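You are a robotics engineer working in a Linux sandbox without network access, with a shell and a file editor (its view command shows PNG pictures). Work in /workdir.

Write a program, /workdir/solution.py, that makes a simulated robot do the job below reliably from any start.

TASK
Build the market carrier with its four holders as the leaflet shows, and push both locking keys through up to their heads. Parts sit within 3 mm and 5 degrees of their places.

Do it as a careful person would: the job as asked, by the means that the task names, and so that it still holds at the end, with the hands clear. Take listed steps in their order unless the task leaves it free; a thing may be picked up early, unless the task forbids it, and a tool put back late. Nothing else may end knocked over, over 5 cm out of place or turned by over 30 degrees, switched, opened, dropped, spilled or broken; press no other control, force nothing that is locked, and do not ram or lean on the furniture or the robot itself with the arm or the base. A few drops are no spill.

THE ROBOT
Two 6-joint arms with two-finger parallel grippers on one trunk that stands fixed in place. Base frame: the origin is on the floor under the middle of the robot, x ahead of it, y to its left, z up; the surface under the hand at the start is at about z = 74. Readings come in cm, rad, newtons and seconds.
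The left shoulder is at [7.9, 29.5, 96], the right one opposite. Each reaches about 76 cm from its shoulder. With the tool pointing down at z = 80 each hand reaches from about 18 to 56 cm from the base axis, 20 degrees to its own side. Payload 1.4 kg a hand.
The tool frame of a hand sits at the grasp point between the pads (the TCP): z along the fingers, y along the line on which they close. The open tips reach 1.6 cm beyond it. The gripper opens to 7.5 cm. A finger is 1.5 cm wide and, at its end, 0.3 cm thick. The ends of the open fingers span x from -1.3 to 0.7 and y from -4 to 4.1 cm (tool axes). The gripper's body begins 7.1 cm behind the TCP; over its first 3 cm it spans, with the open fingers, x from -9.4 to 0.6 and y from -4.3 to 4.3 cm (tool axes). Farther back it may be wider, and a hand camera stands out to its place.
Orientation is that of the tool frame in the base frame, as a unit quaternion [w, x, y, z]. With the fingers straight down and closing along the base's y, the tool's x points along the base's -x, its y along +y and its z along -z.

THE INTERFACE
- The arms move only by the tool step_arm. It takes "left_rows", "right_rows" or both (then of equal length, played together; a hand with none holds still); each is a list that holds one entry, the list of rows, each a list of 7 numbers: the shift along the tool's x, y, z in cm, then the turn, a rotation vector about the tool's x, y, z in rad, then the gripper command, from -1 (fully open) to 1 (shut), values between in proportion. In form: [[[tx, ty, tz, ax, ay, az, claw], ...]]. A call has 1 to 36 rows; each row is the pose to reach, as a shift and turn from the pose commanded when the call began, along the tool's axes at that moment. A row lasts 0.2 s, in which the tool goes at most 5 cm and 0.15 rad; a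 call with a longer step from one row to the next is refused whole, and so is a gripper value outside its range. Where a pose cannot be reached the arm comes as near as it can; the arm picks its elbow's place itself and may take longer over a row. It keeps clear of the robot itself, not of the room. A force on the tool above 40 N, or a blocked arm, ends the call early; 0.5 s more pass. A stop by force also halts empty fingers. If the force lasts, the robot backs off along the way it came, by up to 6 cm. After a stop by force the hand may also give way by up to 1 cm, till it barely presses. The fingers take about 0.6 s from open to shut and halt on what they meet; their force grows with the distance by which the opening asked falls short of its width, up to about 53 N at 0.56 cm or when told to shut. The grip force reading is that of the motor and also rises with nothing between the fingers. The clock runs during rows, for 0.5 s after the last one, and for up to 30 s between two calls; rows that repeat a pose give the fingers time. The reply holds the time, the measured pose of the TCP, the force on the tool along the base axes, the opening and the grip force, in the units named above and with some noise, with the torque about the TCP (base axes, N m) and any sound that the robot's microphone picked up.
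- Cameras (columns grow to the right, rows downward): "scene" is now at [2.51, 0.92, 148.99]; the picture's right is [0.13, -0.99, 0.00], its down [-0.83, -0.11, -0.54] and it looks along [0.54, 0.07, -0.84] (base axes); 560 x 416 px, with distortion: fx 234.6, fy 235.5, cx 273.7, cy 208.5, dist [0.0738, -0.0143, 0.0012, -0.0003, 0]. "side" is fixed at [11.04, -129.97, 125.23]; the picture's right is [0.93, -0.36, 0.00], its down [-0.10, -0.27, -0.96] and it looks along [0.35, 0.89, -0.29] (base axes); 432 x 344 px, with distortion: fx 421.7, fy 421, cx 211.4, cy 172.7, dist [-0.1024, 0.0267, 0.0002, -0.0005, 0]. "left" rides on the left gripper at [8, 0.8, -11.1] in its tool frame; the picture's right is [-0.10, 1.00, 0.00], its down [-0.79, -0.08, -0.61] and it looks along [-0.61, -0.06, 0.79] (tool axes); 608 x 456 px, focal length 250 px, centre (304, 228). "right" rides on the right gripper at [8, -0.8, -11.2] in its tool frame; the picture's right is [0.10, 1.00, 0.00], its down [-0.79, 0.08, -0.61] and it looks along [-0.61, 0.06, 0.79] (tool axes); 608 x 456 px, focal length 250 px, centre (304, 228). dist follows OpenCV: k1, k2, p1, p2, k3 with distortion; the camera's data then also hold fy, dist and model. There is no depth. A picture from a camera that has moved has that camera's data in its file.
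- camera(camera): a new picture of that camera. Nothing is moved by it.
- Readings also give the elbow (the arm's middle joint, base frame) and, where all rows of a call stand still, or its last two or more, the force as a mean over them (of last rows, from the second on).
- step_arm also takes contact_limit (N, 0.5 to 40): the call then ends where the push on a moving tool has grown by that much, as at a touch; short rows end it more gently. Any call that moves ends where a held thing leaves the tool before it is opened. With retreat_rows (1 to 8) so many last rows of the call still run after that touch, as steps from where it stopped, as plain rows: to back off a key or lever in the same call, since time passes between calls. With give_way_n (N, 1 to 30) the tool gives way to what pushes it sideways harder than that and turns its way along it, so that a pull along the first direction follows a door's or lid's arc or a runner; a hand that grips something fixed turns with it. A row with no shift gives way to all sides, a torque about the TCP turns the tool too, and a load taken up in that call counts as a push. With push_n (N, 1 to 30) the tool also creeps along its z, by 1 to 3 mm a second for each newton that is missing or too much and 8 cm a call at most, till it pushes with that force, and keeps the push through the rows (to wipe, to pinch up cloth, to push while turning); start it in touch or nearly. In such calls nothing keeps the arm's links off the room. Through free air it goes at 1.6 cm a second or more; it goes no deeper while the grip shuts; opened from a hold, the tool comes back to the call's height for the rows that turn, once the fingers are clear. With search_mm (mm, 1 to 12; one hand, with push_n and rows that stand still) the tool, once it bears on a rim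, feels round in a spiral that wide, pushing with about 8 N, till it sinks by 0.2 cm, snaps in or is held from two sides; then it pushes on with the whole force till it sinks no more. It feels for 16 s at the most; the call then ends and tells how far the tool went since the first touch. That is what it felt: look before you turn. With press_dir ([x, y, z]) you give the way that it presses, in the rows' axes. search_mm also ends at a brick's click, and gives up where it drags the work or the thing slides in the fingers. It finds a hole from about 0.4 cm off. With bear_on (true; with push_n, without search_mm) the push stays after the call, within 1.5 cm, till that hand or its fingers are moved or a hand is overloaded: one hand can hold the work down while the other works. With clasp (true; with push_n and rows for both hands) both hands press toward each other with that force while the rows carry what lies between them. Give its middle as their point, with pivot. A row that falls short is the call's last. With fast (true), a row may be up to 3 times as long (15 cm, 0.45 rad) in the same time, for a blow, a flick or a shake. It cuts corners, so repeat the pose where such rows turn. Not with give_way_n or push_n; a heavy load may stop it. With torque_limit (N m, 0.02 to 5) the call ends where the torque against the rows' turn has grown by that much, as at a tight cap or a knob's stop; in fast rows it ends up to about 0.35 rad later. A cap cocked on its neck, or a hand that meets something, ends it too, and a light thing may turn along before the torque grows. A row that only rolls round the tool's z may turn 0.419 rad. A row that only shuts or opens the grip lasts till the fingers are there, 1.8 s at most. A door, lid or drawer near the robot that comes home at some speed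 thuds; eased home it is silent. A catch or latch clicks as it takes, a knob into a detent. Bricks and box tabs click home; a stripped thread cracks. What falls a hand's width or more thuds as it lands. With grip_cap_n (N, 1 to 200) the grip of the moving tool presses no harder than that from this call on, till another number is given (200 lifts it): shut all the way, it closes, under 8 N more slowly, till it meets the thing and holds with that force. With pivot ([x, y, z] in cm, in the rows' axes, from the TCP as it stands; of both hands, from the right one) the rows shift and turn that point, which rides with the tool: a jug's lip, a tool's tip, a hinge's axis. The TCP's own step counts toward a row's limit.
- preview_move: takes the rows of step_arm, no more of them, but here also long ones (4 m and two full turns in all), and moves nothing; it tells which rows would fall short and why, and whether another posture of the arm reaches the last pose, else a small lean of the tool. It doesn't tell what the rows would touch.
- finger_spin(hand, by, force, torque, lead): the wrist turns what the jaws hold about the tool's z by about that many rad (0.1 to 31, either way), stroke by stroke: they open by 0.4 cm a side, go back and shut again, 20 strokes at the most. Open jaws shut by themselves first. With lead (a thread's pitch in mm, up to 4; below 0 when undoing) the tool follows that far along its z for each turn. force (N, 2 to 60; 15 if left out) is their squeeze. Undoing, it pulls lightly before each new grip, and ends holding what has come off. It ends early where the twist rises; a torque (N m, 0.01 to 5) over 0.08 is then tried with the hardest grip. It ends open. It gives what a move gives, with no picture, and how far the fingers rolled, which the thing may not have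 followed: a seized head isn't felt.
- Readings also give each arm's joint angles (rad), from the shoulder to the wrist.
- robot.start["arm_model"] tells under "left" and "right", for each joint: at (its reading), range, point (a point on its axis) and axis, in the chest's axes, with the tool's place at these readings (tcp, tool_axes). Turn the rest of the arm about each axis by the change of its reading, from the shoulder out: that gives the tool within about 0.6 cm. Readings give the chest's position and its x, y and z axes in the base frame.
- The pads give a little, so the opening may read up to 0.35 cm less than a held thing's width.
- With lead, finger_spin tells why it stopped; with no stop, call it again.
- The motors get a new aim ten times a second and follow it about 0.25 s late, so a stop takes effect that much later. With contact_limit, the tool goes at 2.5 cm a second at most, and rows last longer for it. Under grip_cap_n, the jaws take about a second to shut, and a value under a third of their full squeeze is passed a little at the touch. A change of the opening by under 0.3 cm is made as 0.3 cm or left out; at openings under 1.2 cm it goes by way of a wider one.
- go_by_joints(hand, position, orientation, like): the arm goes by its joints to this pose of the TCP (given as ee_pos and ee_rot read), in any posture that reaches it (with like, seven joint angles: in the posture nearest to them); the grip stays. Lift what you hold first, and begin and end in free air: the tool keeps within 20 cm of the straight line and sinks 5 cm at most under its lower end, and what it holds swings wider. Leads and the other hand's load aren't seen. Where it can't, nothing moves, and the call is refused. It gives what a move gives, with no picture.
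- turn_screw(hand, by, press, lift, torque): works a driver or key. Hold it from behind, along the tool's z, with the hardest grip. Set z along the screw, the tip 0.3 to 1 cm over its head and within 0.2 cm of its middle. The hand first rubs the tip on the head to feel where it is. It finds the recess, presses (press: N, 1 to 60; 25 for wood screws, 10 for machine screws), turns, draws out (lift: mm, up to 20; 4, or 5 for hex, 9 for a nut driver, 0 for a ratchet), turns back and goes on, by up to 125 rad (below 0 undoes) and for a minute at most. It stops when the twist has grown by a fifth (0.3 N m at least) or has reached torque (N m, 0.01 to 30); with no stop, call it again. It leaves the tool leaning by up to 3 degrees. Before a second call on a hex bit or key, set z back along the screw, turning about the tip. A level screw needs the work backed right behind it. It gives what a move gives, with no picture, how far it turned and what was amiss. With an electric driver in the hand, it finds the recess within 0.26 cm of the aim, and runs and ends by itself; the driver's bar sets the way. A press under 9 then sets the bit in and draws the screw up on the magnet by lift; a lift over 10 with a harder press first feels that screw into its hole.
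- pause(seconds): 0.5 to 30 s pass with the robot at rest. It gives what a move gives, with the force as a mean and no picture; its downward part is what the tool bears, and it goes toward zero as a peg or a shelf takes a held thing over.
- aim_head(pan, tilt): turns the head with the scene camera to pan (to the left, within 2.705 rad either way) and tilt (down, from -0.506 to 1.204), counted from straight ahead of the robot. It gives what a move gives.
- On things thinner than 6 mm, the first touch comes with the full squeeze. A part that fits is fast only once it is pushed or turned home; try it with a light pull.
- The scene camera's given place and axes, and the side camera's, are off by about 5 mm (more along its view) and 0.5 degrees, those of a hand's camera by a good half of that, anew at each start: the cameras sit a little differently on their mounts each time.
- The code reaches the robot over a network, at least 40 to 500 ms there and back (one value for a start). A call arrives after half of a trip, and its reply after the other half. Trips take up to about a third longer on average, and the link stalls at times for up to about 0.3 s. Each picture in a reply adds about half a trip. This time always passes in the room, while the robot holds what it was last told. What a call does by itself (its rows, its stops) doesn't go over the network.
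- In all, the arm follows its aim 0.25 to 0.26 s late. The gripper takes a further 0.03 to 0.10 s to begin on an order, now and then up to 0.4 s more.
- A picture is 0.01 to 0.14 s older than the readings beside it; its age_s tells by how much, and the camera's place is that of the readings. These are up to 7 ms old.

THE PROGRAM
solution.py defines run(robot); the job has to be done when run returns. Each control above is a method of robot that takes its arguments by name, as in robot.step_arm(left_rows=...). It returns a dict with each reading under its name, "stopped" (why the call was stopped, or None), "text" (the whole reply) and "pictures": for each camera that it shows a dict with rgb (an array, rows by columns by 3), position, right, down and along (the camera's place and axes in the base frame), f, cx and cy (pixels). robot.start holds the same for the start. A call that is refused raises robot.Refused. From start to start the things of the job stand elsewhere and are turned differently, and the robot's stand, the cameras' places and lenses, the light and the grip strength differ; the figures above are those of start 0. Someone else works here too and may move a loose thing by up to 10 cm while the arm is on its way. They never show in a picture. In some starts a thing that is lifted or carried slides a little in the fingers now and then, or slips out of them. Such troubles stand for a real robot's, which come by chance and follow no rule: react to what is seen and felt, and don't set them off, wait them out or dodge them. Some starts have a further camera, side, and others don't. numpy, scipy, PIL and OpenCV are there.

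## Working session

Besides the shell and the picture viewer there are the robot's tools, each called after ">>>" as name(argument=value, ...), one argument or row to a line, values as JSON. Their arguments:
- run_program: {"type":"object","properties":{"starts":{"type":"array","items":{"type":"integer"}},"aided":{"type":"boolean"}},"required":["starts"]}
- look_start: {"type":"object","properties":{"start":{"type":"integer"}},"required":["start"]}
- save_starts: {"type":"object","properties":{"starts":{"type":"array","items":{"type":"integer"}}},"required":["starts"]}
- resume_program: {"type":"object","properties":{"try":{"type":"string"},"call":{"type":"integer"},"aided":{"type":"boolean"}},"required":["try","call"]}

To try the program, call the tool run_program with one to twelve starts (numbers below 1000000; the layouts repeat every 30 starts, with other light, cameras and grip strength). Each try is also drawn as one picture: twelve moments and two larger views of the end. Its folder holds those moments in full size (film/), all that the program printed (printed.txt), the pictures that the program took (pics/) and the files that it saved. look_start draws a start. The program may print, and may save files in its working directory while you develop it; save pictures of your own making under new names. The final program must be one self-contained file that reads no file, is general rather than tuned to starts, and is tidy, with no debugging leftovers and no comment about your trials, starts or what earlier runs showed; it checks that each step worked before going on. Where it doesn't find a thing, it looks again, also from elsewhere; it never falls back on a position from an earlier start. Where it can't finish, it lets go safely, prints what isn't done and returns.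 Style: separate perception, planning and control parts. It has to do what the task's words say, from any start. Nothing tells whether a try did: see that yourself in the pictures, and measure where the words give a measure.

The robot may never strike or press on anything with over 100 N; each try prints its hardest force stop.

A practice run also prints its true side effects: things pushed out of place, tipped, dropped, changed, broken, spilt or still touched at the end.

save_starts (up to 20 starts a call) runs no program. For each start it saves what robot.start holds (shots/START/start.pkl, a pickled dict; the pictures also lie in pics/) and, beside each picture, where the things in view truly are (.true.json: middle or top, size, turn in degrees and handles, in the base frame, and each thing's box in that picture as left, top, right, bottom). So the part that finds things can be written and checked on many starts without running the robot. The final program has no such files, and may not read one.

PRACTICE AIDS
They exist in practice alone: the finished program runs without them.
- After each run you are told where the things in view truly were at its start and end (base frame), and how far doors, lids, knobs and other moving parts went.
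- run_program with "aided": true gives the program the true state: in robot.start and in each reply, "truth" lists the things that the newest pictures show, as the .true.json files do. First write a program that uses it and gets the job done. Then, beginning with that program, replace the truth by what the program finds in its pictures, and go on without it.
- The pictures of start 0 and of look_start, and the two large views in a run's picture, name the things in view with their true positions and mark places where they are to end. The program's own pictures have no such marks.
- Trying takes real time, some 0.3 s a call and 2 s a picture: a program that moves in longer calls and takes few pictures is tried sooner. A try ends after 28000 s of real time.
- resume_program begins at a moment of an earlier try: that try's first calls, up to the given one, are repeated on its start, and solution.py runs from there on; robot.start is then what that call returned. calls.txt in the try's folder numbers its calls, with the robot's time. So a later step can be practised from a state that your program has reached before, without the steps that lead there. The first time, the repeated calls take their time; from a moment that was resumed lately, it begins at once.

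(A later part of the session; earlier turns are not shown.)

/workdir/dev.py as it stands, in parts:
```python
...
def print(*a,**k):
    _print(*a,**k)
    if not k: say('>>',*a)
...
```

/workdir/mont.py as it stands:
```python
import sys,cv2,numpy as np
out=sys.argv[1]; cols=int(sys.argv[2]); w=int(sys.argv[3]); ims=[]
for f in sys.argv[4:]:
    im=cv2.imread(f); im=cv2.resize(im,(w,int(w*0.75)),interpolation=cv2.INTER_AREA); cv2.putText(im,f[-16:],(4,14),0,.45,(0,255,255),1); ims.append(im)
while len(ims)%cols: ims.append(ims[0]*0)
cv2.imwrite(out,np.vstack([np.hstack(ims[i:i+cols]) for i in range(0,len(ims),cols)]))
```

```bash
cd /workdir && cat src/g3_job.py
```

```text
# ======================================================================================
# The job: the whole carrier
# ======================================================================================

LAST_PARTS = UPRIGHT, BAR, KEY


class Builder(Fitter):
    """Works through the leaflet. Destination is where the floor is yet to be slid to."""

    destination, rack_shoved = None, False

    def loose(self, shape=None):
        """The parts that are still to be fitted."""
        fitted = [seat.thing for seat in self.seats]
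        return [t for t in self.scene.known(shape) if t not in fitted and t.shape not in (FLOOR, RACK)]

    def on_table(self):
        return [t for t in self.loose() if t.parent is None]

    def giving(self, thing, seat, T):
        return {hand: self.planner.giving(hand, thing, seat, T) for hand in SIDE}

    def put_by(self, plan):
        """Carry out a plan for putting a thing down elsewhere. Returns whether there was one."""
        if plan and not self.skim(plan[0]):
            self.pick(plan[0])
            self.set_down(*plan)
        return plan is not None

    def site(self):
        """The floor's pose for the work, and the boxes that are to be kept free for it and the carrier."""
        floor = self.scene.pose(self.floor) if self.destination is None else self.destination
        return floor, self.planner.track(self.floor, floor) + moved_boxes(floor, CARRIER_BULK)

    def aside(self, thing, harmless=lambda: True, reserved=()):
        """A plan for putting a thing out of the carrier's way, ready for its seat; or None."""
        floor, kept = self.site()
        seat = next(seat for seat in self.seats if seat.shape is thing.shape and seat.thing is None)
        with self.planner.supposing(without=self.loose()):
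            give = {hand: np.minimum(costs, 6) for hand, costs in self.giving(thing, seat, floor @ seat.place).items()}
        return self.planner.by_way_of_table(thing, give, [*kept, *reserved], harmless)

    def vacate_spot(self, thing):
        """Move a smaller part off a spot where this one could be put aside. Returns whether that could be done."""
        planner, smaller = self.planner, [t for t in self.on_table() if t.shape.radius < thing.shape.radius]
        with planner.supposing(self.site()[1], smaller):
            spots = planner.spots(thing, thing.shape.stable[:1])
        groups = dict.fromkeys(tuple(planner.touched_by(moved_boxes(T, thing.shape.boxes), smaller, 1.6)) for T in spots)
        for group in sorted(filter(None, groups), key=len)[:8]:
            with planner.supposing(without=group):
                plan = self.aside(thing)
            if plan and any(self.put_by(self.aside(t, reserved=moved_boxes(plan[1], thing.shape.boxes))) for t in group):
                return True
        return False

    def blockers(self, place, works, wanted):
        """A few things near the place whose absence lets works() come true, none of them needless."""
        def works_without(things):
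            with self.planner.supposing(without=things):
                return works()

        things = sorted((t for t in self.on_table() if t not in wanted),
                        key=lambda t: np.linalg.norm((self.scene.pose(t)[:3, 3] - place)[:2]) - t.shape.high[2])[:7]
        if not works_without(things):
            return []
        for thing in things[::-1]:
            rest = [t for t in things if t is not thing]
            things = rest if works_without(rest) else things
        return things

    def make_room(self, place, works, wanted=()):
        """Move one of the things that keep works() from being true. Returns whether that could be done."""
        things = self.blockers(place, works, wanted)

        def harmless():
            with self.planner.supposing(without=things):
                return works()

        return (any(self.put_by(self.aside(thing, harmless)) for thing in things)
                or (len(wanted) < 2 and any(self.free(thing, wanted) for thing in things)))

    def free(self, thing, others=()):
        """Move one of the things that keep the hands from this one, or else shove it. Returns whether that could be done."""
        if self.planner.can_take(thing):
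            return False
        if self.make_room(self.scene.pose(thing)[:3, 3], lambda: self.planner.can_take(thing), [thing, *others]):
            return True
        return thing.parent is None and any(self.shove_for(thing, moved) for moved in (thing, *self.bases_near(thing)))

    def bases_near(self, thing):
        """The floor, and the rack unless it has been shoved before, where they are right beside the thing."""
        return [base for base in (self.floor, self.stock.rack)[:2 - self.rack_shoved]
                if self.planner.touched_by(moved_boxes(base.local, base.shape.boxes), [thing], 1.5)]

    def shove_for(self, thing, moved):
        """Shove a thing, or a base beside it a little, so that it is easier to take. Returns whether that could be done."""
        planner = self.planner
        shoves = [shove for hand in SIDE for shove in planner.shoves(hand, moved)
                  if moved is thing or np.linalg.norm(shove[1]) < (3 if moved.shape is RACK else 5)]
        with planner.supposing(self.site()[1] if self.destination is not None or thing.shape in LAST_PARTS else (), self.loose()):
            after = np.array([np.mean([planner.hindrance(thing, moved, end) for end in ends]) for _, _, ends in shoves])
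            worthwhile = after < max(planner.hindrance(thing, moved, moved.local) - 0.2, 5)
        if worthwhile.any():
            costs = np.where(worthwhile, 2 * after, np.inf) + [hold.cost for hold, _, _ in shoves]
            self.shove(*shoves[costs.argmin()][:2])
            self.rack_shoved |= moved.shape is RACK
        return worthwhile.any()

    def clear_up(self, but=None):
        """One step toward having no loose part, but one of this shape, lie on another. Returns whether nothing more can be done."""
        for thing in self.loose():
            others = [t for t in self.scene.known() if t not in (thing, self.stock.rack)]
            if (thing.shape is not but and thing.parent is not self.stock.rack and not thing.shape.is_resting(self.scene.pose(thing))
                    and any(self.planner.touched_by(moved_boxes(self.scene.pose(t), t.shape.boxes), [thing], 0.6) for t in others)
                    and self.put_by(self.aside(thing))):
                return False
        return True

    def draw_in(self):
        """One step toward having the floor within reach. Returns whether nothing more can be done for that."""
        for goal in self.planner.workplaces(self.floor):
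            self.destination = goal
            in_way = self.planner.touched_by(self.planner.track(self.floor, goal), self.on_table(), 1.5)
            if not in_way:
                self.slide_floor(goal)
                break
            thing = max(in_way, key=lambda t: t.shape.radius)
            if self.put_by(self.aside(thing)) or self.free(thing) or self.vacate_spot(thing):
                return False
        self.destination = None
        return True

    def set_out(self):
        """One step toward having the last parts where the carrier won't hem them in. Returns whether they are."""
        with self.planner.supposing(moved_boxes(self.scene.pose(self.floor), CARRIER_BULK), self.loose()):
            hemmed = [t for t in self.on_table() if t.shape in LAST_PARTS and not self.planner.can_take(t, askew=False)]
        return not any(self.put_by(self.aside(thing)) or (thing.local[2, 2] < 0.9 and self.free(thing)) for thing in hemmed)

    def found_elsewhere(self, thing):
        """Look closely for a fitted part. Returns whether it turns up away from its seat; else it counts as hidden there."""
        T = self.scene.pose(thing)
        if not self.confirm(thing):
            self.search_round({thing: T})
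            if not thing.known or mismatch(thing.shape, self.scene.pose(thing), T) < 1:
                self.scene.put(thing, self.floor, T, SEATED, T)
        thing.doubt = 0
        return thing.parent is not self.floor

    def fill(self, seat):
        """One step toward having the seat filled. Returns whether it is."""
        if seat.thing is not None and (seat.thing.missed > 1 or (seat.thing.doubt > 2 and self.found_elsewhere(seat.thing))):
            seat.thing, seat.short = None, 0.0
            raise Trouble(f"one {NAMES[seat.shape]} has left its seat")
        uppermost = all(s.thing is None or s.shape is seat.shape for s in self.seats[self.seats.index(seat):])
        if seat.thing is not None and uppermost and seat.shape not in SWAY and self.astray(seat):
            seat.thing = None
            raise Trouble(f"a {NAMES[seat.shape]} stands askew")
        if seat.thing is not None:
            if seat.short > HOME_SLACK / 2:
                self.squeeze_home(seat)
            return seat.short < HOME_SLACK
        if self.clear_up(seat.shape):
            self.fetch(seat)
        return False

    def fit(self, seat, hold, *passing):
        """Take a part and fit it, with the other hand if a pose and a hold for passing it on are given."""
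        if self.skim(hold):
            return
        self.pick(hold)
        if passing:
            self.pass_on(hold, *passing)
        self.insert(self.hold, seat)

    def bring(self, seat, things, give):
        """Fit one of these parts by one of the given grasps, or do something that makes that possible. Returns whether it did."""
        planner, goal = self.planner, self.seat_pose(seat) @ seat.last
        holds = [hold for thing in things for hold in [planner.direct(thing, goal, give)] if hold]
        if holds:
            self.fit(seat, min(holds, key=lambda hold: hold.cost))
        if holds or any(self.put_by(planner.by_way_of_table(thing, give)) for thing in things):
            return True
        for plan in filter(None, (planner.by_way_of_air(thing, goal, give) for thing in things)):
            self.fit(seat, *plan)
            return True
        onward = {hand: grasps(seat.shape).costs + 5 * (give[hand].min() < give[OTHER[hand]].min()) for hand in SIDE}
        return any(map(self.free, things)) or any(
            self.put_by(planner.righting(thing) or planner.by_way_of_table(thing, onward)) or self.vacate_spot(thing) for thing in things)

    def uncover(self, seat, works):
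        """Take a later part out again that keeps works() from being true. Returns whether that could be done."""
        for later in self.seats[:self.seats.index(seat):-1]:
            with self.planner.supposing(without=[later.thing]):
                in_way = later.thing is not None and works()
            if in_way:
                thing, later.thing = later.thing, None
                return self.put_by(self.aside(thing))
        return False

    def fetch(self, seat):
        """One step toward having a part in the seat, if possible one that sits askew in the carrier or lies on something."""
        def rank(thing):
            return 0 if thing.parent is self.floor else 1 if thing.parent is None and not thing.shape.is_resting(thing.local) else 2

        def in_reach():
            return min(costs.min() for costs in self.giving(things[0], seat, T).values()) < np.inf

        T, things = self.seat_pose(seat), sorted(self.loose(seat.shape), key=rank)
        if not in_reach():
            if not (self.make_room(T[:3, 3], in_reach) or self.uncover(seat, in_reach)):
                self.views(T[:3, 3], 34)
                raise Trouble(f"the {things[0].name}'s seat is out of reach")
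            return
        groups = [list(group) for _, group in itertools.groupby(things, rank)]
        if not any(self.bring(seat, group, self.giving(group[0], seat, T)) for group in groups):
            self.confirm(things[0])
            raise Trouble(f"no way to take the {things[0].name}")

    def fill_all(self, seats):
        """One step on the first of these seats that isn't filled, or on the last if its part is in hand. Returns whether all are."""
        if self.hold is not None:
            self.insert(self.hold, seats[-1])
        return all(self.fill(seat) for seat in seats)

    def still_holds(self, hold):
        """Whether the thing is in the fingers at all, however far it has slid there."""
        as_planned, gap = self.fingers_hold(hold), self.arms[hold.hand].gap
        if gap > EMPTY_GAP and not as_planned:
            hold.width = max(hold.width, gap + 0.1)
            hold.narrower = hold.width - gap - 0.1
            self.inspect(hold, spreads=50 * SLIP)
        return gap > EMPTY_GAP

    def recover(self):
        """After a mishap: free the hands, but for the card, which can't stand, and find what is not where it was."""
        hold = self.hold
        if hold is not None and self.still_holds(hold):
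            self.park(OTHER[hold.hand])
            if hold.thing.shape is not CARD:
                self.set_down(hold, self.planner.resting_place(hold))
        elif hold is not None:
            self.hold, arm = None, self.arms[hold.hand]
            self.scene.put(hold.thing, None, self.planner.landing(hold.thing), lying(3, 1))
            if self.planner.space(hold.hand, arm.gap).gaps(arm.model.solve(shift(z=LIFT) @ arm.tool()))[0] > 0.5:
                arm.glide(shift(z=LIFT) @ arm.tool())
            self.find_again(hold.thing)
        self.park_both()
        self.look("scene")
        self.find_again(*(thing for thing in (self.floor, self.stock.rack, *self.loose()) if thing.missed))
        self.search_table()

    def persist(self, step, *arguments):
        """Repeat a step till it tells that it is done, recovering from each mishap."""
        mishaps, trouble, self.excused = 0, None, []
        for _ in range(25):
            try:
                if trouble:
                    self.recover()
                trouble = None
                if step(*arguments):
                    return
            except Trouble as error:
                print("Mishap:", error)
                for hand, arm in self.arms.items():
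                    self.planner.shunned[hand].append(arm.tool())
                mishaps, trouble = mishaps + 1, error
                if mishaps > 8:
                    raise
        raise Trouble("the work makes no headway")

    def misplaced(self):
        """Look the carrier over. Returns the seats whose parts are not in place."""
        self.expect_sway()
        top = apply(self.scene.pose(self.floor), (0, 0, 15))
        for hand, side in SIDE.items():
            self.park_both()
            for way in ((-0.8, 0.3 * side, 0.7), (-0.1, 0.5 * side, 1)):
                self.look_from(hand, top, way, 28)
        return [seat for seat in self.seats if self.astray(seat) or seat.thing.missed]

    def straighten(self, seat):
        """Take hold of the bar or the card, and set it upright."""
        thing, here = seat.thing, self.scene.pose(seat.thing)
        costs = {hand: (self.planner.rate(hand, thing, [here], TAKING_PLAY) + grasps(seat.shape).costs)[None] for hand in SIDE}
        hold = self.planner.hold(thing, costs, [])
        if hold is None:
            raise Trouble(f"no way to take hold of the {thing.name}")
        self.grip(hold)
        arm, goal = self.arms[hold.hand], hold.tool(self.planned_pose(seat))
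        try:
            arm.glide(goal, step=0.2)
            arm.settle(goal, goal[:3, 3])
            arm.relax()
        finally:
            self.draw_off(hold, hold.gap)

    def finish(self):
        """One step toward having every part in place. Returns whether nothing more can be done for that."""
        wrong = self.misplaced()
        if not self.fill_all(self.seats):
            return False
        for seat in wrong:
            if seat.shape in (BAR, KEY, CARD) and seat.touch_ups < 3:
                seat.touch_ups += 1
                if seat.shape is KEY:
                    self.check(seat, [])
                    self.fill(seat)
                else:
                    self.straighten(seat)
                return False
        for seat in wrong:
            print(f"Not in place: {NAMES[seat.shape]}")
        return True

    def build(self):
        self.survey()
        self.search_table()
        self.seats = leaflet_seats(np.sign(self.scene.pose(self.floor)[0, 1]))
        self.persist(self.clear_up)
        self.persist(self.draw_in)
        for count, seat in enumerate(self.seats):
            if seat.shape is not self.seats[count - 1].shape:
                self.persist(self.set_out)
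            self.persist(self.fill_all, self.seats[:count + 1])
        self.persist(self.finish)

    def stand_clear(self):
        """Put down what is held, and take both hands away."""
        with contextlib.suppress(Trouble):
            if self.hold is not None and self.still_holds(self.hold):
                self.set_down(self.hold, self.planner.resting_place(self.hold))
        with contextlib.suppress(Trouble):
            self.park_both()


def run(robot):
    builder = Builder(robot)
    try:
        builder.build()
    except Trouble as trouble:
        left = [NAMES[seat.shape] for seat in builder.seats if seat.thing is None or seat.short > HOME_SLACK]
        print(f"Not finished: {trouble}. Still to be fitted: {', '.join(left) if builder.seats else 'all parts'}.")
    builder.stand_clear()
```

View /workdir/runs/055_start195/film.png

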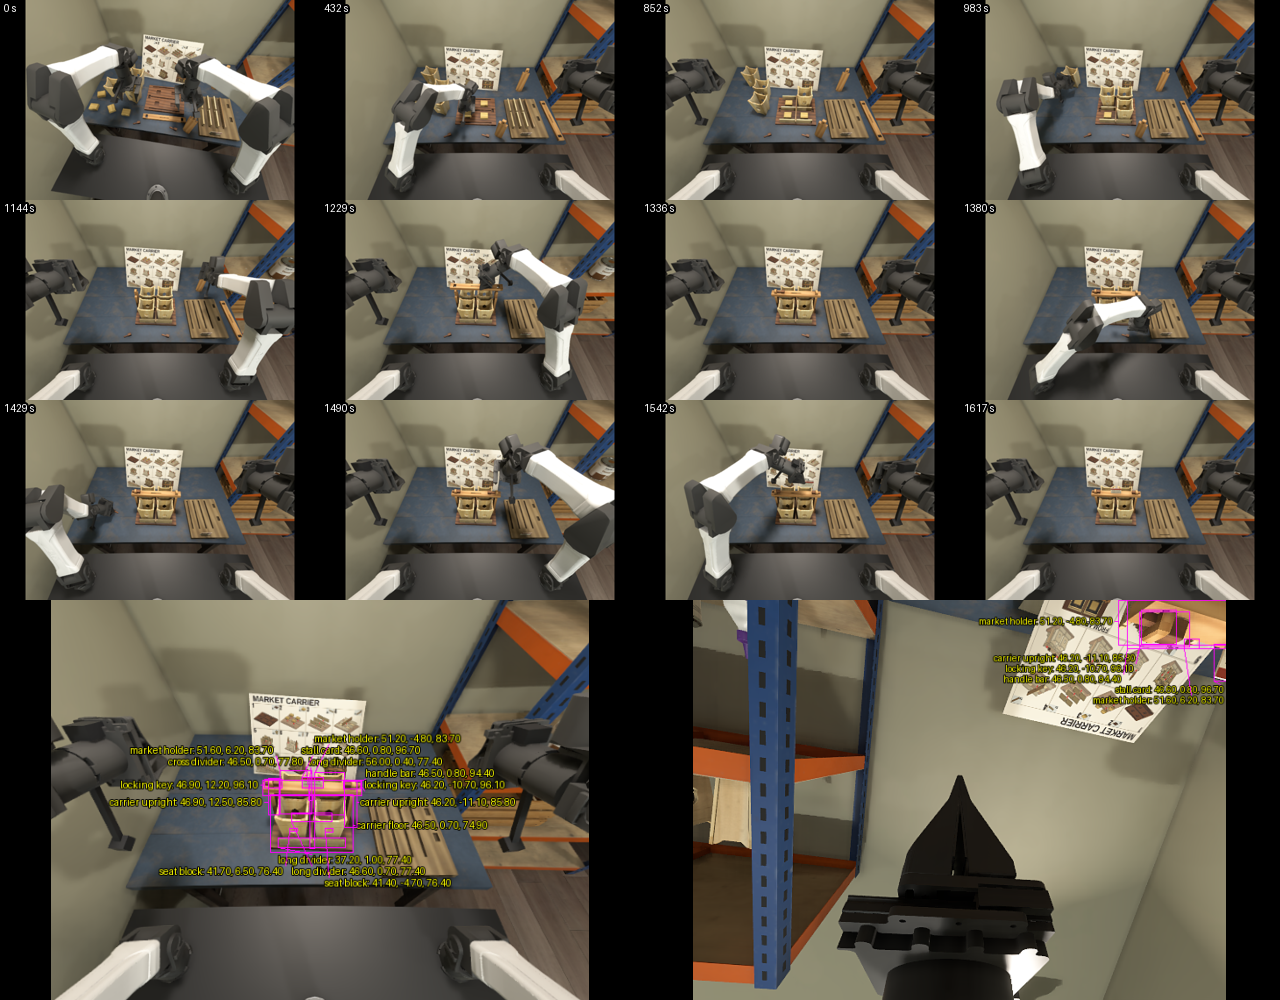

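```bash
cd /workdir && cat off.py && grep -n "def astray" -A16 src/*.py | cut -c1-170 && python3 -c "
import cv2
print(cv2.imread('runs/055_start195/film.png').shape)"
```

```text
# offline: a Builder from a snapshot
import sys,glob,pickle,importlib,cat
open('/workdir/lib.py','w').write(cat.source())
from lib import *
import lib
np.set_printoptions(suppress=True,linewidth=200,precision=2)
class R:
    class Refused(Exception): pass
    def __init__(s): s.start=pickle.load(open('/workdir/shots/2/start.pkl','rb'))
def load(run,n):
    d=pickle.load(open((glob.glob('/workdir/runs/%s/s%04d.pkl'%(run,n))+glob.glob('/workdir/runs/%s*/s%04d.pkl'%(run,n)))[0],'rb'))
    x=Builder(R()); sc=x.scene; th=lambda i:i if i is None or i in SIDE else sc.things[i]
    for h,a in x.arms.items():
        v=dict(d['arms'][h]); vars(a.friction).update(v.pop('fr')); vars(a).update(v); sc.arms[h].nominal_seat,sc.arms[h].errors=d['models'][h]
    sc.head,sc.covariance,sc.postures=d['head'],d['cov'],x.rig.postures()
    for t,(p,l) in zip(sc.things,d['things']): t.parent,t.local=th(p),l
    x.stock.table,x.stock.leaflet=d['table'],d['leaflet']; sc.furniture=[(LEAFLET,d['leaflet'],.3)]
    x.planner.room=surroundings(d['table'])+moved_boxes(d['leaflet'],LEAFLET.boxes); x.planner.unexplored=[]
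    x.seats=leaflet_seats(np.sign(sc.pose(x.floor)[0,1]))
    for s,(t,short) in zip(x.seats,d['seats']): s.thing,s.short=th(t),short
    return x
def listing(x):
    for t in x.scene.known(): print(t.name,x.scene.pose(t)[:3,3].round(1),getattr(t.parent,'name',t.parent))
import json,os
def pics_of(run):
    d=glob.glob('/workdir/runs/%s*'%run)[0]; L=pickle.load(open(d+'/log.pkl','rb'))
    ns=[int(l.split()[0]) for l in open(d+'/calls.txt') if l.split()[-1]=='camera']
    fs=[f for f in sorted(glob.glob(d+'/pics/*.png'),key=lambda f:int(os.path.basename(f).split('_')[0])) if not os.path.basename(f).startswith('000')]
    for n,f in zip(ns,fs):
        cam=f[:-4].split('_')[-1]; j=f[:-4]+'.json'
        if os.path.exists(j): data=json.load(open(j)); pics_of.last[cam]=data
        else: data=pics_of.last[cam]
        post={h:[(l[3],l[4],l[6]) for l in L if l[1]==h and l[0]<=n][-1] for h in SIDE}
        yield n,(lambda cam=cam,data=data,f=f,post=post:Picture(cam,dict(data,rgb=cv2.imread(f)[:,:,::-1]),post))
pics_of.last={}
def fresh(run,snapn):
    x=load(run,snapn); sc=x.scene
    for t in sc.things: t.local=t.parent=None
    for m in sc.arms.values(): m.errors[:]=0
    sc.head[:]=0; sc.covariance=np.diag(sc.SPREAD**2); sc.furniture=[]; x.stock.table=None
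    return x
def overlay(sc,pic,s=1):
    im=cv2.resize(pic.rgb[:,:,::-1],None,fx=s,fy=s,interpolation=cv2.INTER_CUBIC); im=np.uint8(255*(im/255)**.75); scr=sc.screens(pic)
    for t in sc.known():
        for u in sc.sight(pic,t,scr).traced(EYE)[0]: cv2.circle(im,tuple(np.int32(((u+.5)*s-.5)*16)),14,(0,255,0) if t in pic.fits else (255,0,255),-1,cv2.LINE_AA,4)
    return im
def pics2(run,x,lo=0,hi=10**9):
    """pictures with postures from their own json (and the log, where there is one)"""
    d=glob.glob('/workdir/runs/%s*'%run)[0]; L=pickle.load(open(d+'/log.pkl','rb')) if os.path.exists(d+'/log.pkl') else []
    ns=[int(l.split()[0]) for l in open(d+'/calls.txt') if l.split()[-1]=='camera']
    fs=[f for f in sorted(glob.glob(d+'/pics/*.png'),key=lambda f:int(os.path.basename(f).split('_')[0])) if not os.path.basename(f).startswith('000')]
    last={c:json.load(open(d+'/pics/000_%s.json'%c)) for c in('scene','left','right')}; out=[]
    for n,f in zip(ns,fs):
        cam=f[:-4].split('_')[-1]; j=f[:-4]+'.json'
        if os.path.exists(j): last[cam]=json.load(open(j))
        if not lo<=n<=hi: continue
        post={h:([(PARKED,np.zeros(6),0)]+[(l[3],l[4],l[6]) for l in L if l[1]==h and l[0]<=n])[-1] for h in SIDE}
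        p=Picture(cam,dict(last[cam],rgb=cv2.imread(f)[:,:,::-1].copy()),post); p.n=n
        if cam in SIDE: post[cam]=(joint_angles(SIDE[cam],p.given@inverse(x.scene.arms[cam].nominal_seat)),*post[cam][1:])
        out.append(p)
    return out
def rebuild(run,seated,upto):
    """state of a clean run from its own pictures: survey, then so many seats filled"""
    x=fresh('049_start130',42); sc=x.scene
    ps=pics2(run,x,0,60); k=[i for i,p in enumerate(ps) if p.camera=='scene'][1]; ps=ps[:k]
    sc.moved(ps[0].postures); x.stock.find_floor(ps[0])
    for p in ps[1:]: sc.moved(p.postures); sc.observe(p)
    sc.review(ps); x.stock.find_furniture(ps); x.stock.take(ps)
    x.planner.room=surroundings(x.stock.table)+moved_boxes(x.stock.leaflet,LEAFLET.boxes)
    x.seats=leaflet_seats(np.sign(sc.pose(x.floor)[0,1]))
    for s in x.seats[:seated]:
        t=x.loose(s.shape)[0]; T=x.planned_pose(s); sc.put(t,x.floor,T,SEATED,T); s.thing=t
    for p in pics2(run,x,upto-25,upto): sc.moved(p.postures); sc.observe(p)
    return x
def dump(x,f):
    sc=x.scene; ix=lambda t:t if t is None or t in SIDE else sc.things.index(t)
    pickle.dump(dict(arms={h:dict({k:v for k,v in vars(a).items() if k not in('rig','friction')},fr=vars(a.friction)) for h,a in x.arms.items()},
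        models={h:(m.nominal_seat,m.errors) for h,m in sc.arms.items()},head=sc.head,cov=sc.covariance,things=[(ix(t.parent),t.local) for t in sc.things],
        table=x.stock.table,leaflet=x.stock.leaflet,seats=[(ix(s.thing),s.short) for s in x.seats],n=0),open(f,'wb'))
src/g2_fitting.py:40:    def astray(self, seat):
src/g2_fitting.py-41-        """Whether the seat's part is shifted or turned by more than its play there allows."""
src/g2_fitting.py-42-        offset = inverse(self.planned_pose(seat)) @ self.scene.pose(seat.thing)
src/g2_fitting.py-43-        off = np.linalg.norm(apply(offset, seat.shape.middle) - seat.shape.middle)
src/g2_fitting.py-44-        return off > (0.27 if seat.shape in SWAY else 0.36) or separation(EYE, offset)[1] > (0.04 if seat.shape is CARD else 0.075)
src/g2_fitting.py-45-
src/g2_fitting.py-46-    def line_up(self, hold, seat, stop, lookout):
src/g2_fitting.py-47-        """Bring the held thing to the start of its way in, by sight."""
src/g2_fitting.py-48-        thing, arm = hold.thing, self.arms[hold.hand]
src/g2_fitting.py-49-        arm.glide(self.tool_for(thing, self.seat_pose(seat) @ stop.pose))
src/g2_fitting.py-50-        arm.keep_aim()
src/g2_fitting.py-51-        for _ in range(3):
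src/g2_fitting.py-52-            self.watch(hold, lookout)
src/g2_fitting.py-53-            goal, before = self.seat_pose(seat) @ stop.pose, arm.q
src/g2_fitting.py-54-            arm.settle(self.tool_for(thing, goal), apply(goal, stop.point), lever=seat.lever)
src/g2_fitting.py-55-            if travel(before, arm.q) < 1.0:
src/g2_fitting.py-56-                break
(1000, 1280, 3)
```

```bash
cd /workdir && cat > chk055.py <<'EOF'
import numpy as np
D={
195:"F 46.5 0.7 74.9 -92;L 56.0 0.4 77.4 88;L 37.2 1.0 77.4 88;L 46.6 0.7 77.4 88;X 46.5 0.7 77.8 -2;U 46.9 12.5 85.8 -92;K 46.9 12.2 96.1 88;U 46.2 -11.1 85.8 88;K 46.2 -10.7 96.1 -92;B 46.5 0.8 94.4 -92;C 46.6 0.8 96.7 -92;S 41.7 6.5 76.4 -92;H 51.2 -4.8 83.7 -2;S 41.4 -4.7 76.4 88;H 51.6 6.2 83.7 -2;S 51.7 6.2 76.4 88",
196:"F 45.8 4.6 74.9 -89;L 55.2 4.8 77.4 -89;L 45.8 4.6 77.4 91;L 36.4 4.4 77.4 91;X 45.8 4.6 77.8 1;U 46.0 -7.3 85.8 -89;K 45.6 16.0 96.1 91;U 45.6 16.3 85.8 -89;K 46.0 -7.0 96.2 -89;B 45.8 4.5 94.4 -89;C 45.8 4.5 96.7 -89;S 40.7 10.0 76.4 91;H 50.8 -1.0 83.7 1;S 40.9 -1.1 76.4 -89;H 50.6 10.3 83.7 1;S 50.7 10.2 76.4 91",
197:"F 46.3 -2.3 74.9 -94;L 55.7 -3.1 77.4 86;L 36.9 -1.7 77.4 86;L 46.3 -2.4 77.4 86;X 46.2 -2.4 77.8 -4;U 45.4 -14.1 85.8 -94;K 45.4 -13.8 96.1 -94;U 47.1 9.4 85.8 -94;K 47.0 9.1 96.2 86;B 46.2 -2.4 94.4 -94;C 46.2 -2.4 96.7 -94;S 40.9 -7.5 76.4 -94;H 50.7 -8.2 83.7 -5;S 50.8 -8.3 76.4 -95;H 51.5 2.8 83.7 176;S 41.7 3.6 76.4 -94",
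199:"F 46.1 5.3 74.9 -95;L 55.5 4.5 77.4 85;L 46.1 5.2 77.4 85;L 36.8 6.1 77.4 85;X 46.2 5.3 77.8 -5;U 45.1 -6.5 85.8 85;K 45.1 -6.2 96.2 -95;U 47.0 17.1 85.8 85;K 47.0 16.7 96.1 85;B 46.0 5.4 94.4 -95;C 46.1 5.4 96.7 -94;S 50.6 -0.7 76.4 85;H 40.7 0.3 83.7 -4;S 51.5 10.4 76.4 -95;H 50.5 -0.8 83.7 -6;S 40.6 0.1 76.4 86",
200:"F 46.4 4.9 74.9 -92;L 55.8 4.4 77.4 88;L 37.0 5.2 77.4 88;L 46.4 4.8 77.4 88;X 46.4 4.8 77.8 -2;U 45.9 -6.9 85.8 88;K 46.8 16.4 96.2 88;U 46.9 16.7 85.8 88;K 45.9 -6.6 96.2 -92;B 46.4 4.9 94.4 -92;C 46.3 5.0 96.7 -92;S 41.6 10.7 76.4 88;H 41.2 -0.4 83.7 178;S 51.1 -0.9 76.4 -93;H 51.5 10.3 83.7 -2;S 51.6 10.2 76.4 88",
201:"F 45.8 2.1 74.9 -94;L 55.2 1.3 77.4 86;L 45.8 2.1 77.4 86;L 36.4 2.7 77.4 86;X 45.9 2.0 77.8 -4;U 44.9 -9.7 85.8 86;K 46.5 13.5 96.1 86;U 46.6 13.8 85.8 -94;K 44.9 -9.4 96.1 -94;B 45.7 2.1 94.4 -94;C 45.8 2.1 96.7 -94;S 41.2 8.0 76.4 -94;H 40.3 -3.1 83.7 176;S 50.3 -3.9 76.4 86;H 50.2 -3.9 83.7 -5;S 51.1 7.3 76.4 86",
202:"F 46.0 1.3 74.9 -90;L 55.4 1.3 77.4 90;L 46.0 1.3 77.4 90;L 36.6 1.3 77.4 90;X 46.0 1.3 77.8 0;U 45.9 -10.5 85.8 -90;K 45.9 -10.2 96.1 -90;U 46.0 13.1 85.8 90;K 46.0 12.8 96.1 90;B 45.9 1.4 94.4 -90;C 45.9 1.4 96.7 -90;S 51.0 -4.3 76.4 89;H 40.8 6.9 83.7 0;S 40.9 6.9 76.4 90;H 50.8 6.9 83.7 0;S 41.0 -4.3 76.4 90",
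203:"F 45.5 -0.4 74.9 -87;L 54.9 0.1 77.4 93;L 45.5 -0.4 77.4 93;L 36.1 -0.9 77.4 93;X 45.5 -0.3 77.8 3;U 44.8 11.3 85.8 93;K 46.1 -11.9 96.2 -87;U 46.1 -12.2 85.8 93;K 44.8 11.0 96.1 93;B 45.5 -0.4 94.4 -87;C 45.5 -0.5 96.7 -87;S 40.2 4.9 76.4 -87;H 40.7 -6.2 83.7 -176;S 40.8 -6.3 76.4 93;H 50.7 -5.6 83.7 3;S 50.1 5.4 76.4 93",
204:"F 46.5 -1.7 74.9 -93;L 37.2 -1.1 77.4 86;L 55.9 -2.3 77.4 87;L 46.5 -1.6 77.4 87;X 46.5 -1.6 77.8 -3;U 47.2 10.1 85.8 87;K 45.8 -13.1 96.2 -93;U 45.8 -13.4 85.8 -93;K 47.2 9.8 96.2 87;B 46.5 -1.6 94.4 -93;C 46.4 -1.7 96.7 -93;S 51.2 -7.5 76.4 -94;H 51.0 -7.4 83.7 -4;S 41.2 -6.9 76.4 -93;H 51.7 3.5 83.7 -4;S 51.8 3.6 76.4 -94",
205:"F 45.2 2.4 74.9 -89;L 54.6 2.6 77.4 -89;L 45.3 2.4 77.4 91;L 35.9 2.2 77.4 91;X 45.2 2.4 77.8 1;U 45.5 -9.4 85.8 91;K 45.4 -9.1 96.2 -89;U 44.9 14.2 85.8 91;K 44.9 13.9 96.2 91;B 45.2 2.5 94.4 -89;C 45.2 2.5 96.7 -88;S 50.1 8.1 76.4 91;H 50.2 -3.1 83.7 -179;S 40.3 -3.3 76.4 -89;H 40.3 -3.4 83.7 3;S 50.3 -3.1 76.4 91",
206:"F 45.9 2.9 74.9 -94;L 55.3 2.1 77.4 86;L 46.0 2.9 77.4 86;L 36.5 3.6 77.4 86;X 45.9 2.9 77.8 -5;U 46.8 14.7 85.8 -94;K 45.0 -8.5 96.2 -94;U 45.0 -8.8 85.8 86;K 46.8 14.4 96.1 86;B 45.8 3.0 94.4 -94;C 45.8 2.9 96.7 -94;S 40.5 -2.3 76.4 86;H 50.3 -2.9 83.7 175;S 51.3 8.1 76.4 85;H 51.2 8.2 83.7 -4;S 50.4 -3.0 76.4 86",
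208:"F 45.3 1.7 74.9 -89;L 54.7 1.8 77.4 -89;L 45.3 1.7 77.4 91;L 35.9 1.6 77.4 91;X 45.3 1.7 77.8 1;U 45.4 -10.1 85.8 -89;K 45.1 13.2 96.2 91;U 45.1 13.5 85.8 91;K 45.4 -9.8 96.2 -89;B 45.3 1.6 94.4 91;C 45.2 1.7 96.7 -90;S 40.2 7.2 76.4 -90;H 50.2 -3.7 83.7 -179;S 40.4 -4.0 76.4 -89;H 50.1 7.3 83.7 1;S 50.2 7.3 76.4 91"}
q=[(a,b) for a in(-5,5) for b in(-5.6,5.6)]
P=dict(L=[(a,0,77.4) for a in(-9.4,0,9.4)],X=[(0,0,77.8)],U=[(0,s*11.8,85.8) for s in(-1,1)],K=[(0,s*11.5,96.15) for s in(-1,1)],B=[(0,0,94.4)],C=[(0,0,96.7)],S=[(*p,76.4) for p in q],H=[(*p,83.7) for p in q])
for s,t in D.items():
    r=[(w.split()[0],np.array(w.split()[1:],float)) for w in t.split(';')]; f=r[0][1]; a=np.radians(f[3]+90); R=np.array([[np.cos(a),np.sin(a)],[-np.sin(a),np.cos(a)]]); worst={}; ang=0
    for k,v in r[1:]:
        p=np.r_[R@(v[:2]-f[:2]),v[2]]; worst[k]=max(worst.get(k,0),10*np.linalg.norm(np.array(P[k])-p,axis=1).min()); ang=max(ang,abs((v[3]-f[3]+45)%90-45))
    print(s,{k:round(v,1) for k,v in worst.items()},'max turn',ang)
EOF
python3 chk055.py | sed 's/np.float64//g'
fs=""; for s in 195 196 197 199 200 201 202 203 204 205 206 208; do d=runs/055_start$s/pics; f=$(ls $d | grep png | sort -n | tail -2 | head -1); cp $d/$f /tmp/e_$s.png; fs="$fs /tmp/e_$s.png"; done; python3 mont.py /workdir/end055.jpg 4 480 $fs; cmp solution.py runs/055_start208/solution.py && echo same
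```

```text
195 {'L': (1.1), 'X': 0, 'U': (1.1), 'K': (1.5), 'B': (1.0), 'C': (1.4), 'S': (0.9), 'H': (2.9)} max turn 0
196 {'L': (0.4), 'X': 0, 'U': (1.0), 'K': (1.1), 'B': (1.0), 'C': (1.0), 'S': (1.1), 'H': (1.3)} max turn 0
197 {'L': (1.5), 'X': (1.4), 'U': (0.8), 'K': (1.3), 'B': (1.4), 'C': (1.4), 'S': (1.2), 'H': (2.3)} max turn 1.0
199 {'L': (1.0), 'X': (1.0), 'U': (1.4), 'K': (1.3), 'B': (1.4), 'C': (1.0), 'S': (0.8), 'H': (1.6)} max turn 1.0
200 {'L': (1.7), 'X': (1.0), 'U': (0.9), 'K': (1.1), 'B': 0, 'C': (1.4), 'S': (1.2), 'H': (1.2)} max turn 1.0
201 {'L': (1.5), 'X': (1.4), 'U': (0.8), 'K': (1.3), 'B': (1.0), 'C': 0, 'S': (1.2), 'H': (2.1)} max turn 1.0
202 {'L': (0.0), 'X': 0, 'U': (1.0), 'K': (1.1), 'B': (1.4), 'C': (1.4), 'S': (1.0), 'H': (2.0)} max turn 1.0
203 {'L': (0.2), 'X': (1.0), 'U': (1.2), 'K': (1.4), 'B': 0, 'C': (1.0), 'S': (1.1), 'H': (1.6)} max turn 1.0
204 {'L': (1.4), 'X': (1.0), 'U': (1.2), 'K': (1.4), 'B': (1.0), 'C': (1.0), 'S': (1.3), 'H': (2.5)} max turn 1.0
205 {'L': (1.0), 'X': 0, 'U': (0.9), 'K': (1.1), 'B': (1.0), 'C': (1.0), 'S': (0.1), 'H': (1.1)} max turn 2.0
206 {'L': (1.5), 'X': 0, 'U': (1.0), 'K': (1.3), 'B': (1.4), 'C': (1.0), 'S': (1.0), 'H': (2.4)} max turn 1.0
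208 {'L': (0.6), 'X': 0, 'U': (1.1), 'K': (1.1), 'B': (1.0), 'C': (1.0), 'S': (0.9), 'H': (2.3)} max turn 1.0
same
```

View /workdir/end055.jpg

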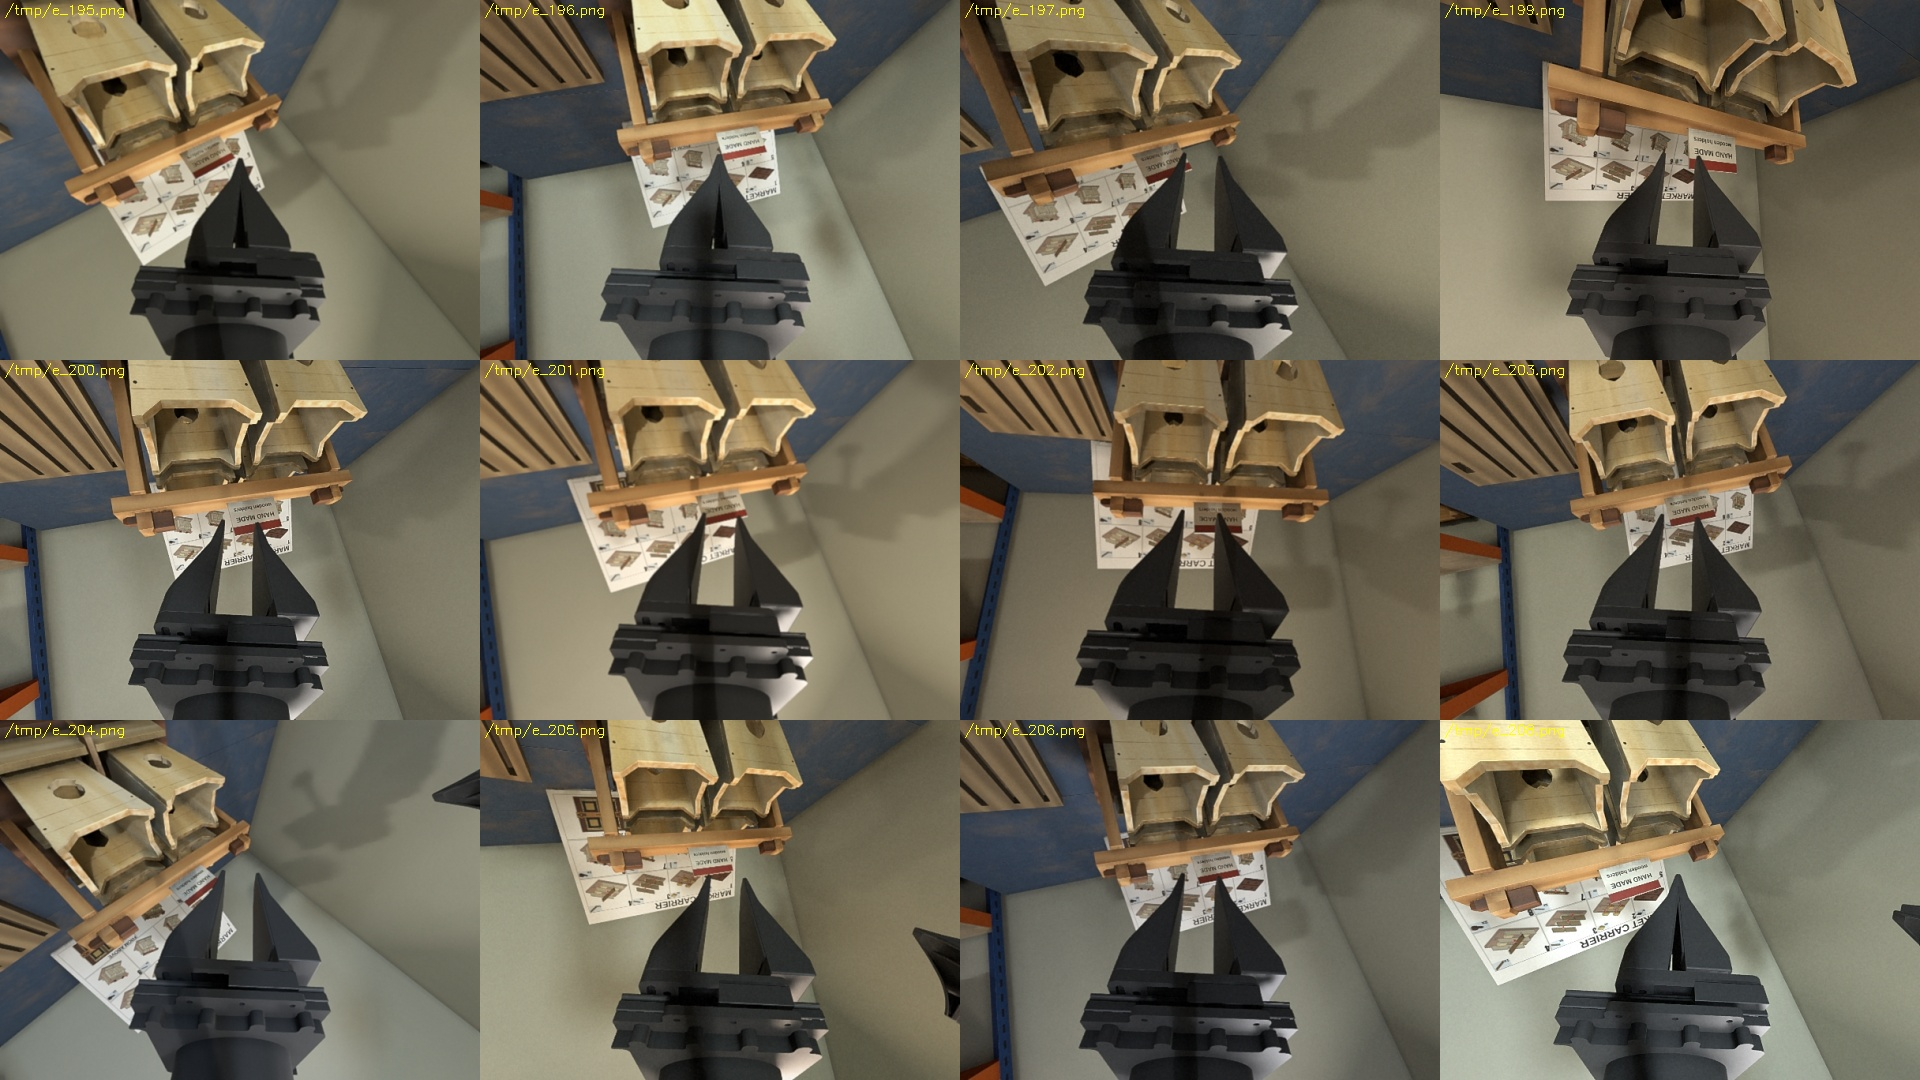

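```bash
cd /workdir && fs=""; gs=""; for s in 195 196 197 199 200 201 202 203 204 205 206 208; do d=runs/055_start$s/pics; f=$(ls $d | grep png | sort -n | tail -1); cp $d/$f /tmp/t_$s.png; fs="$fs /tmp/t_$s.png"; cp runs/055_start$s/film/11_* /tmp/f_$s.png; gs="$gs /tmp/f_$s.png"; done; python3 mont.py /workdir/top055.jpg 4 440 $fs; python3 - <<'EOF'
import cv2,numpy as np
ims=[]
for s in (195,196,197,199,200,201,202,203,204,205,206,208):
    im=cv2.imread('/tmp/f_%d.png'%s); h,w=im.shape[:2]; im=cv2.resize(im[int(.15*h):int(.8*h),int(.1*w):int(.9*w)],(480,290)); cv2.putText(im,str(s),(4,14),0,.5,(0,255,255),1); ims.append(im)
cv2.imwrite('/workdir/tab055.jpg',np.vstack([np.hstack(ims[i:i+4]) for i in (0,4,8)]))
EOF
grep -n -i "holder\|block" src/c1_kit.py src/e1b_seats.py src/g2_fitting.py | cut -c1-200
```

```text
src/c1_kit.py:80:    """A holder's shape, with the windows that a finger can go into; they play no part in seeing it."""
src/c1_kit.py:108:def holder_half(z):
src/c1_kit.py:109:    """Outer half length and half width of a holder at this height."""
src/c1_kit.py:113:def holder_pieces():
src/c1_kit.py:119:            return holder_half(z)[1 - axis] - inset, z
src/c1_kit.py:125:            corners = np.array([(side * (holder_half(z)[axis] - d), s, z) for s, z in outline for d in (0, wall)])
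src/c1_kit.py:148:BLOCK = Shape([cuboid(both(1.5), both(1.5), (0, 1.0)), cuboid(both(2.65), both(2.2), (1.0, 2.84)),
src/c1_kit.py:153:HOLDER = Pierced(holder_pieces(), [turn(0, np.pi / 2 - 0.061), turn(1, np.pi / 2 - 0.081), ON_HEAD],
src/c1_kit.py:154:                 [span(-a, a, -b, b, z - 3.95, z) for z in (3.95, 7.9, 11.85, 15.8) for a, b in [holder_half(z)]])
src/e1b_seats.py:115:    blocks = [Socket(BLOCK, shift(i * SEAT_U, j * SEAT_V, 0.8), 1.0, (0, 0, 3), (1.5, 1.5), (6, 6), (0.4, 0.4), (2, 2))
src/e1b_seats.py:120:    holders = [Seat(HOLDER, shift(i * SEAT_U, j * SEAT_V, FLOOR_TOP), 2.2, (i * 0.7, j * 0.7, 6)) for i, j in quarters]
src/e1b_seats.py:128:    return [*blocks, *dividers, cross, *holders, *uprights, bar, *keys, card]
```

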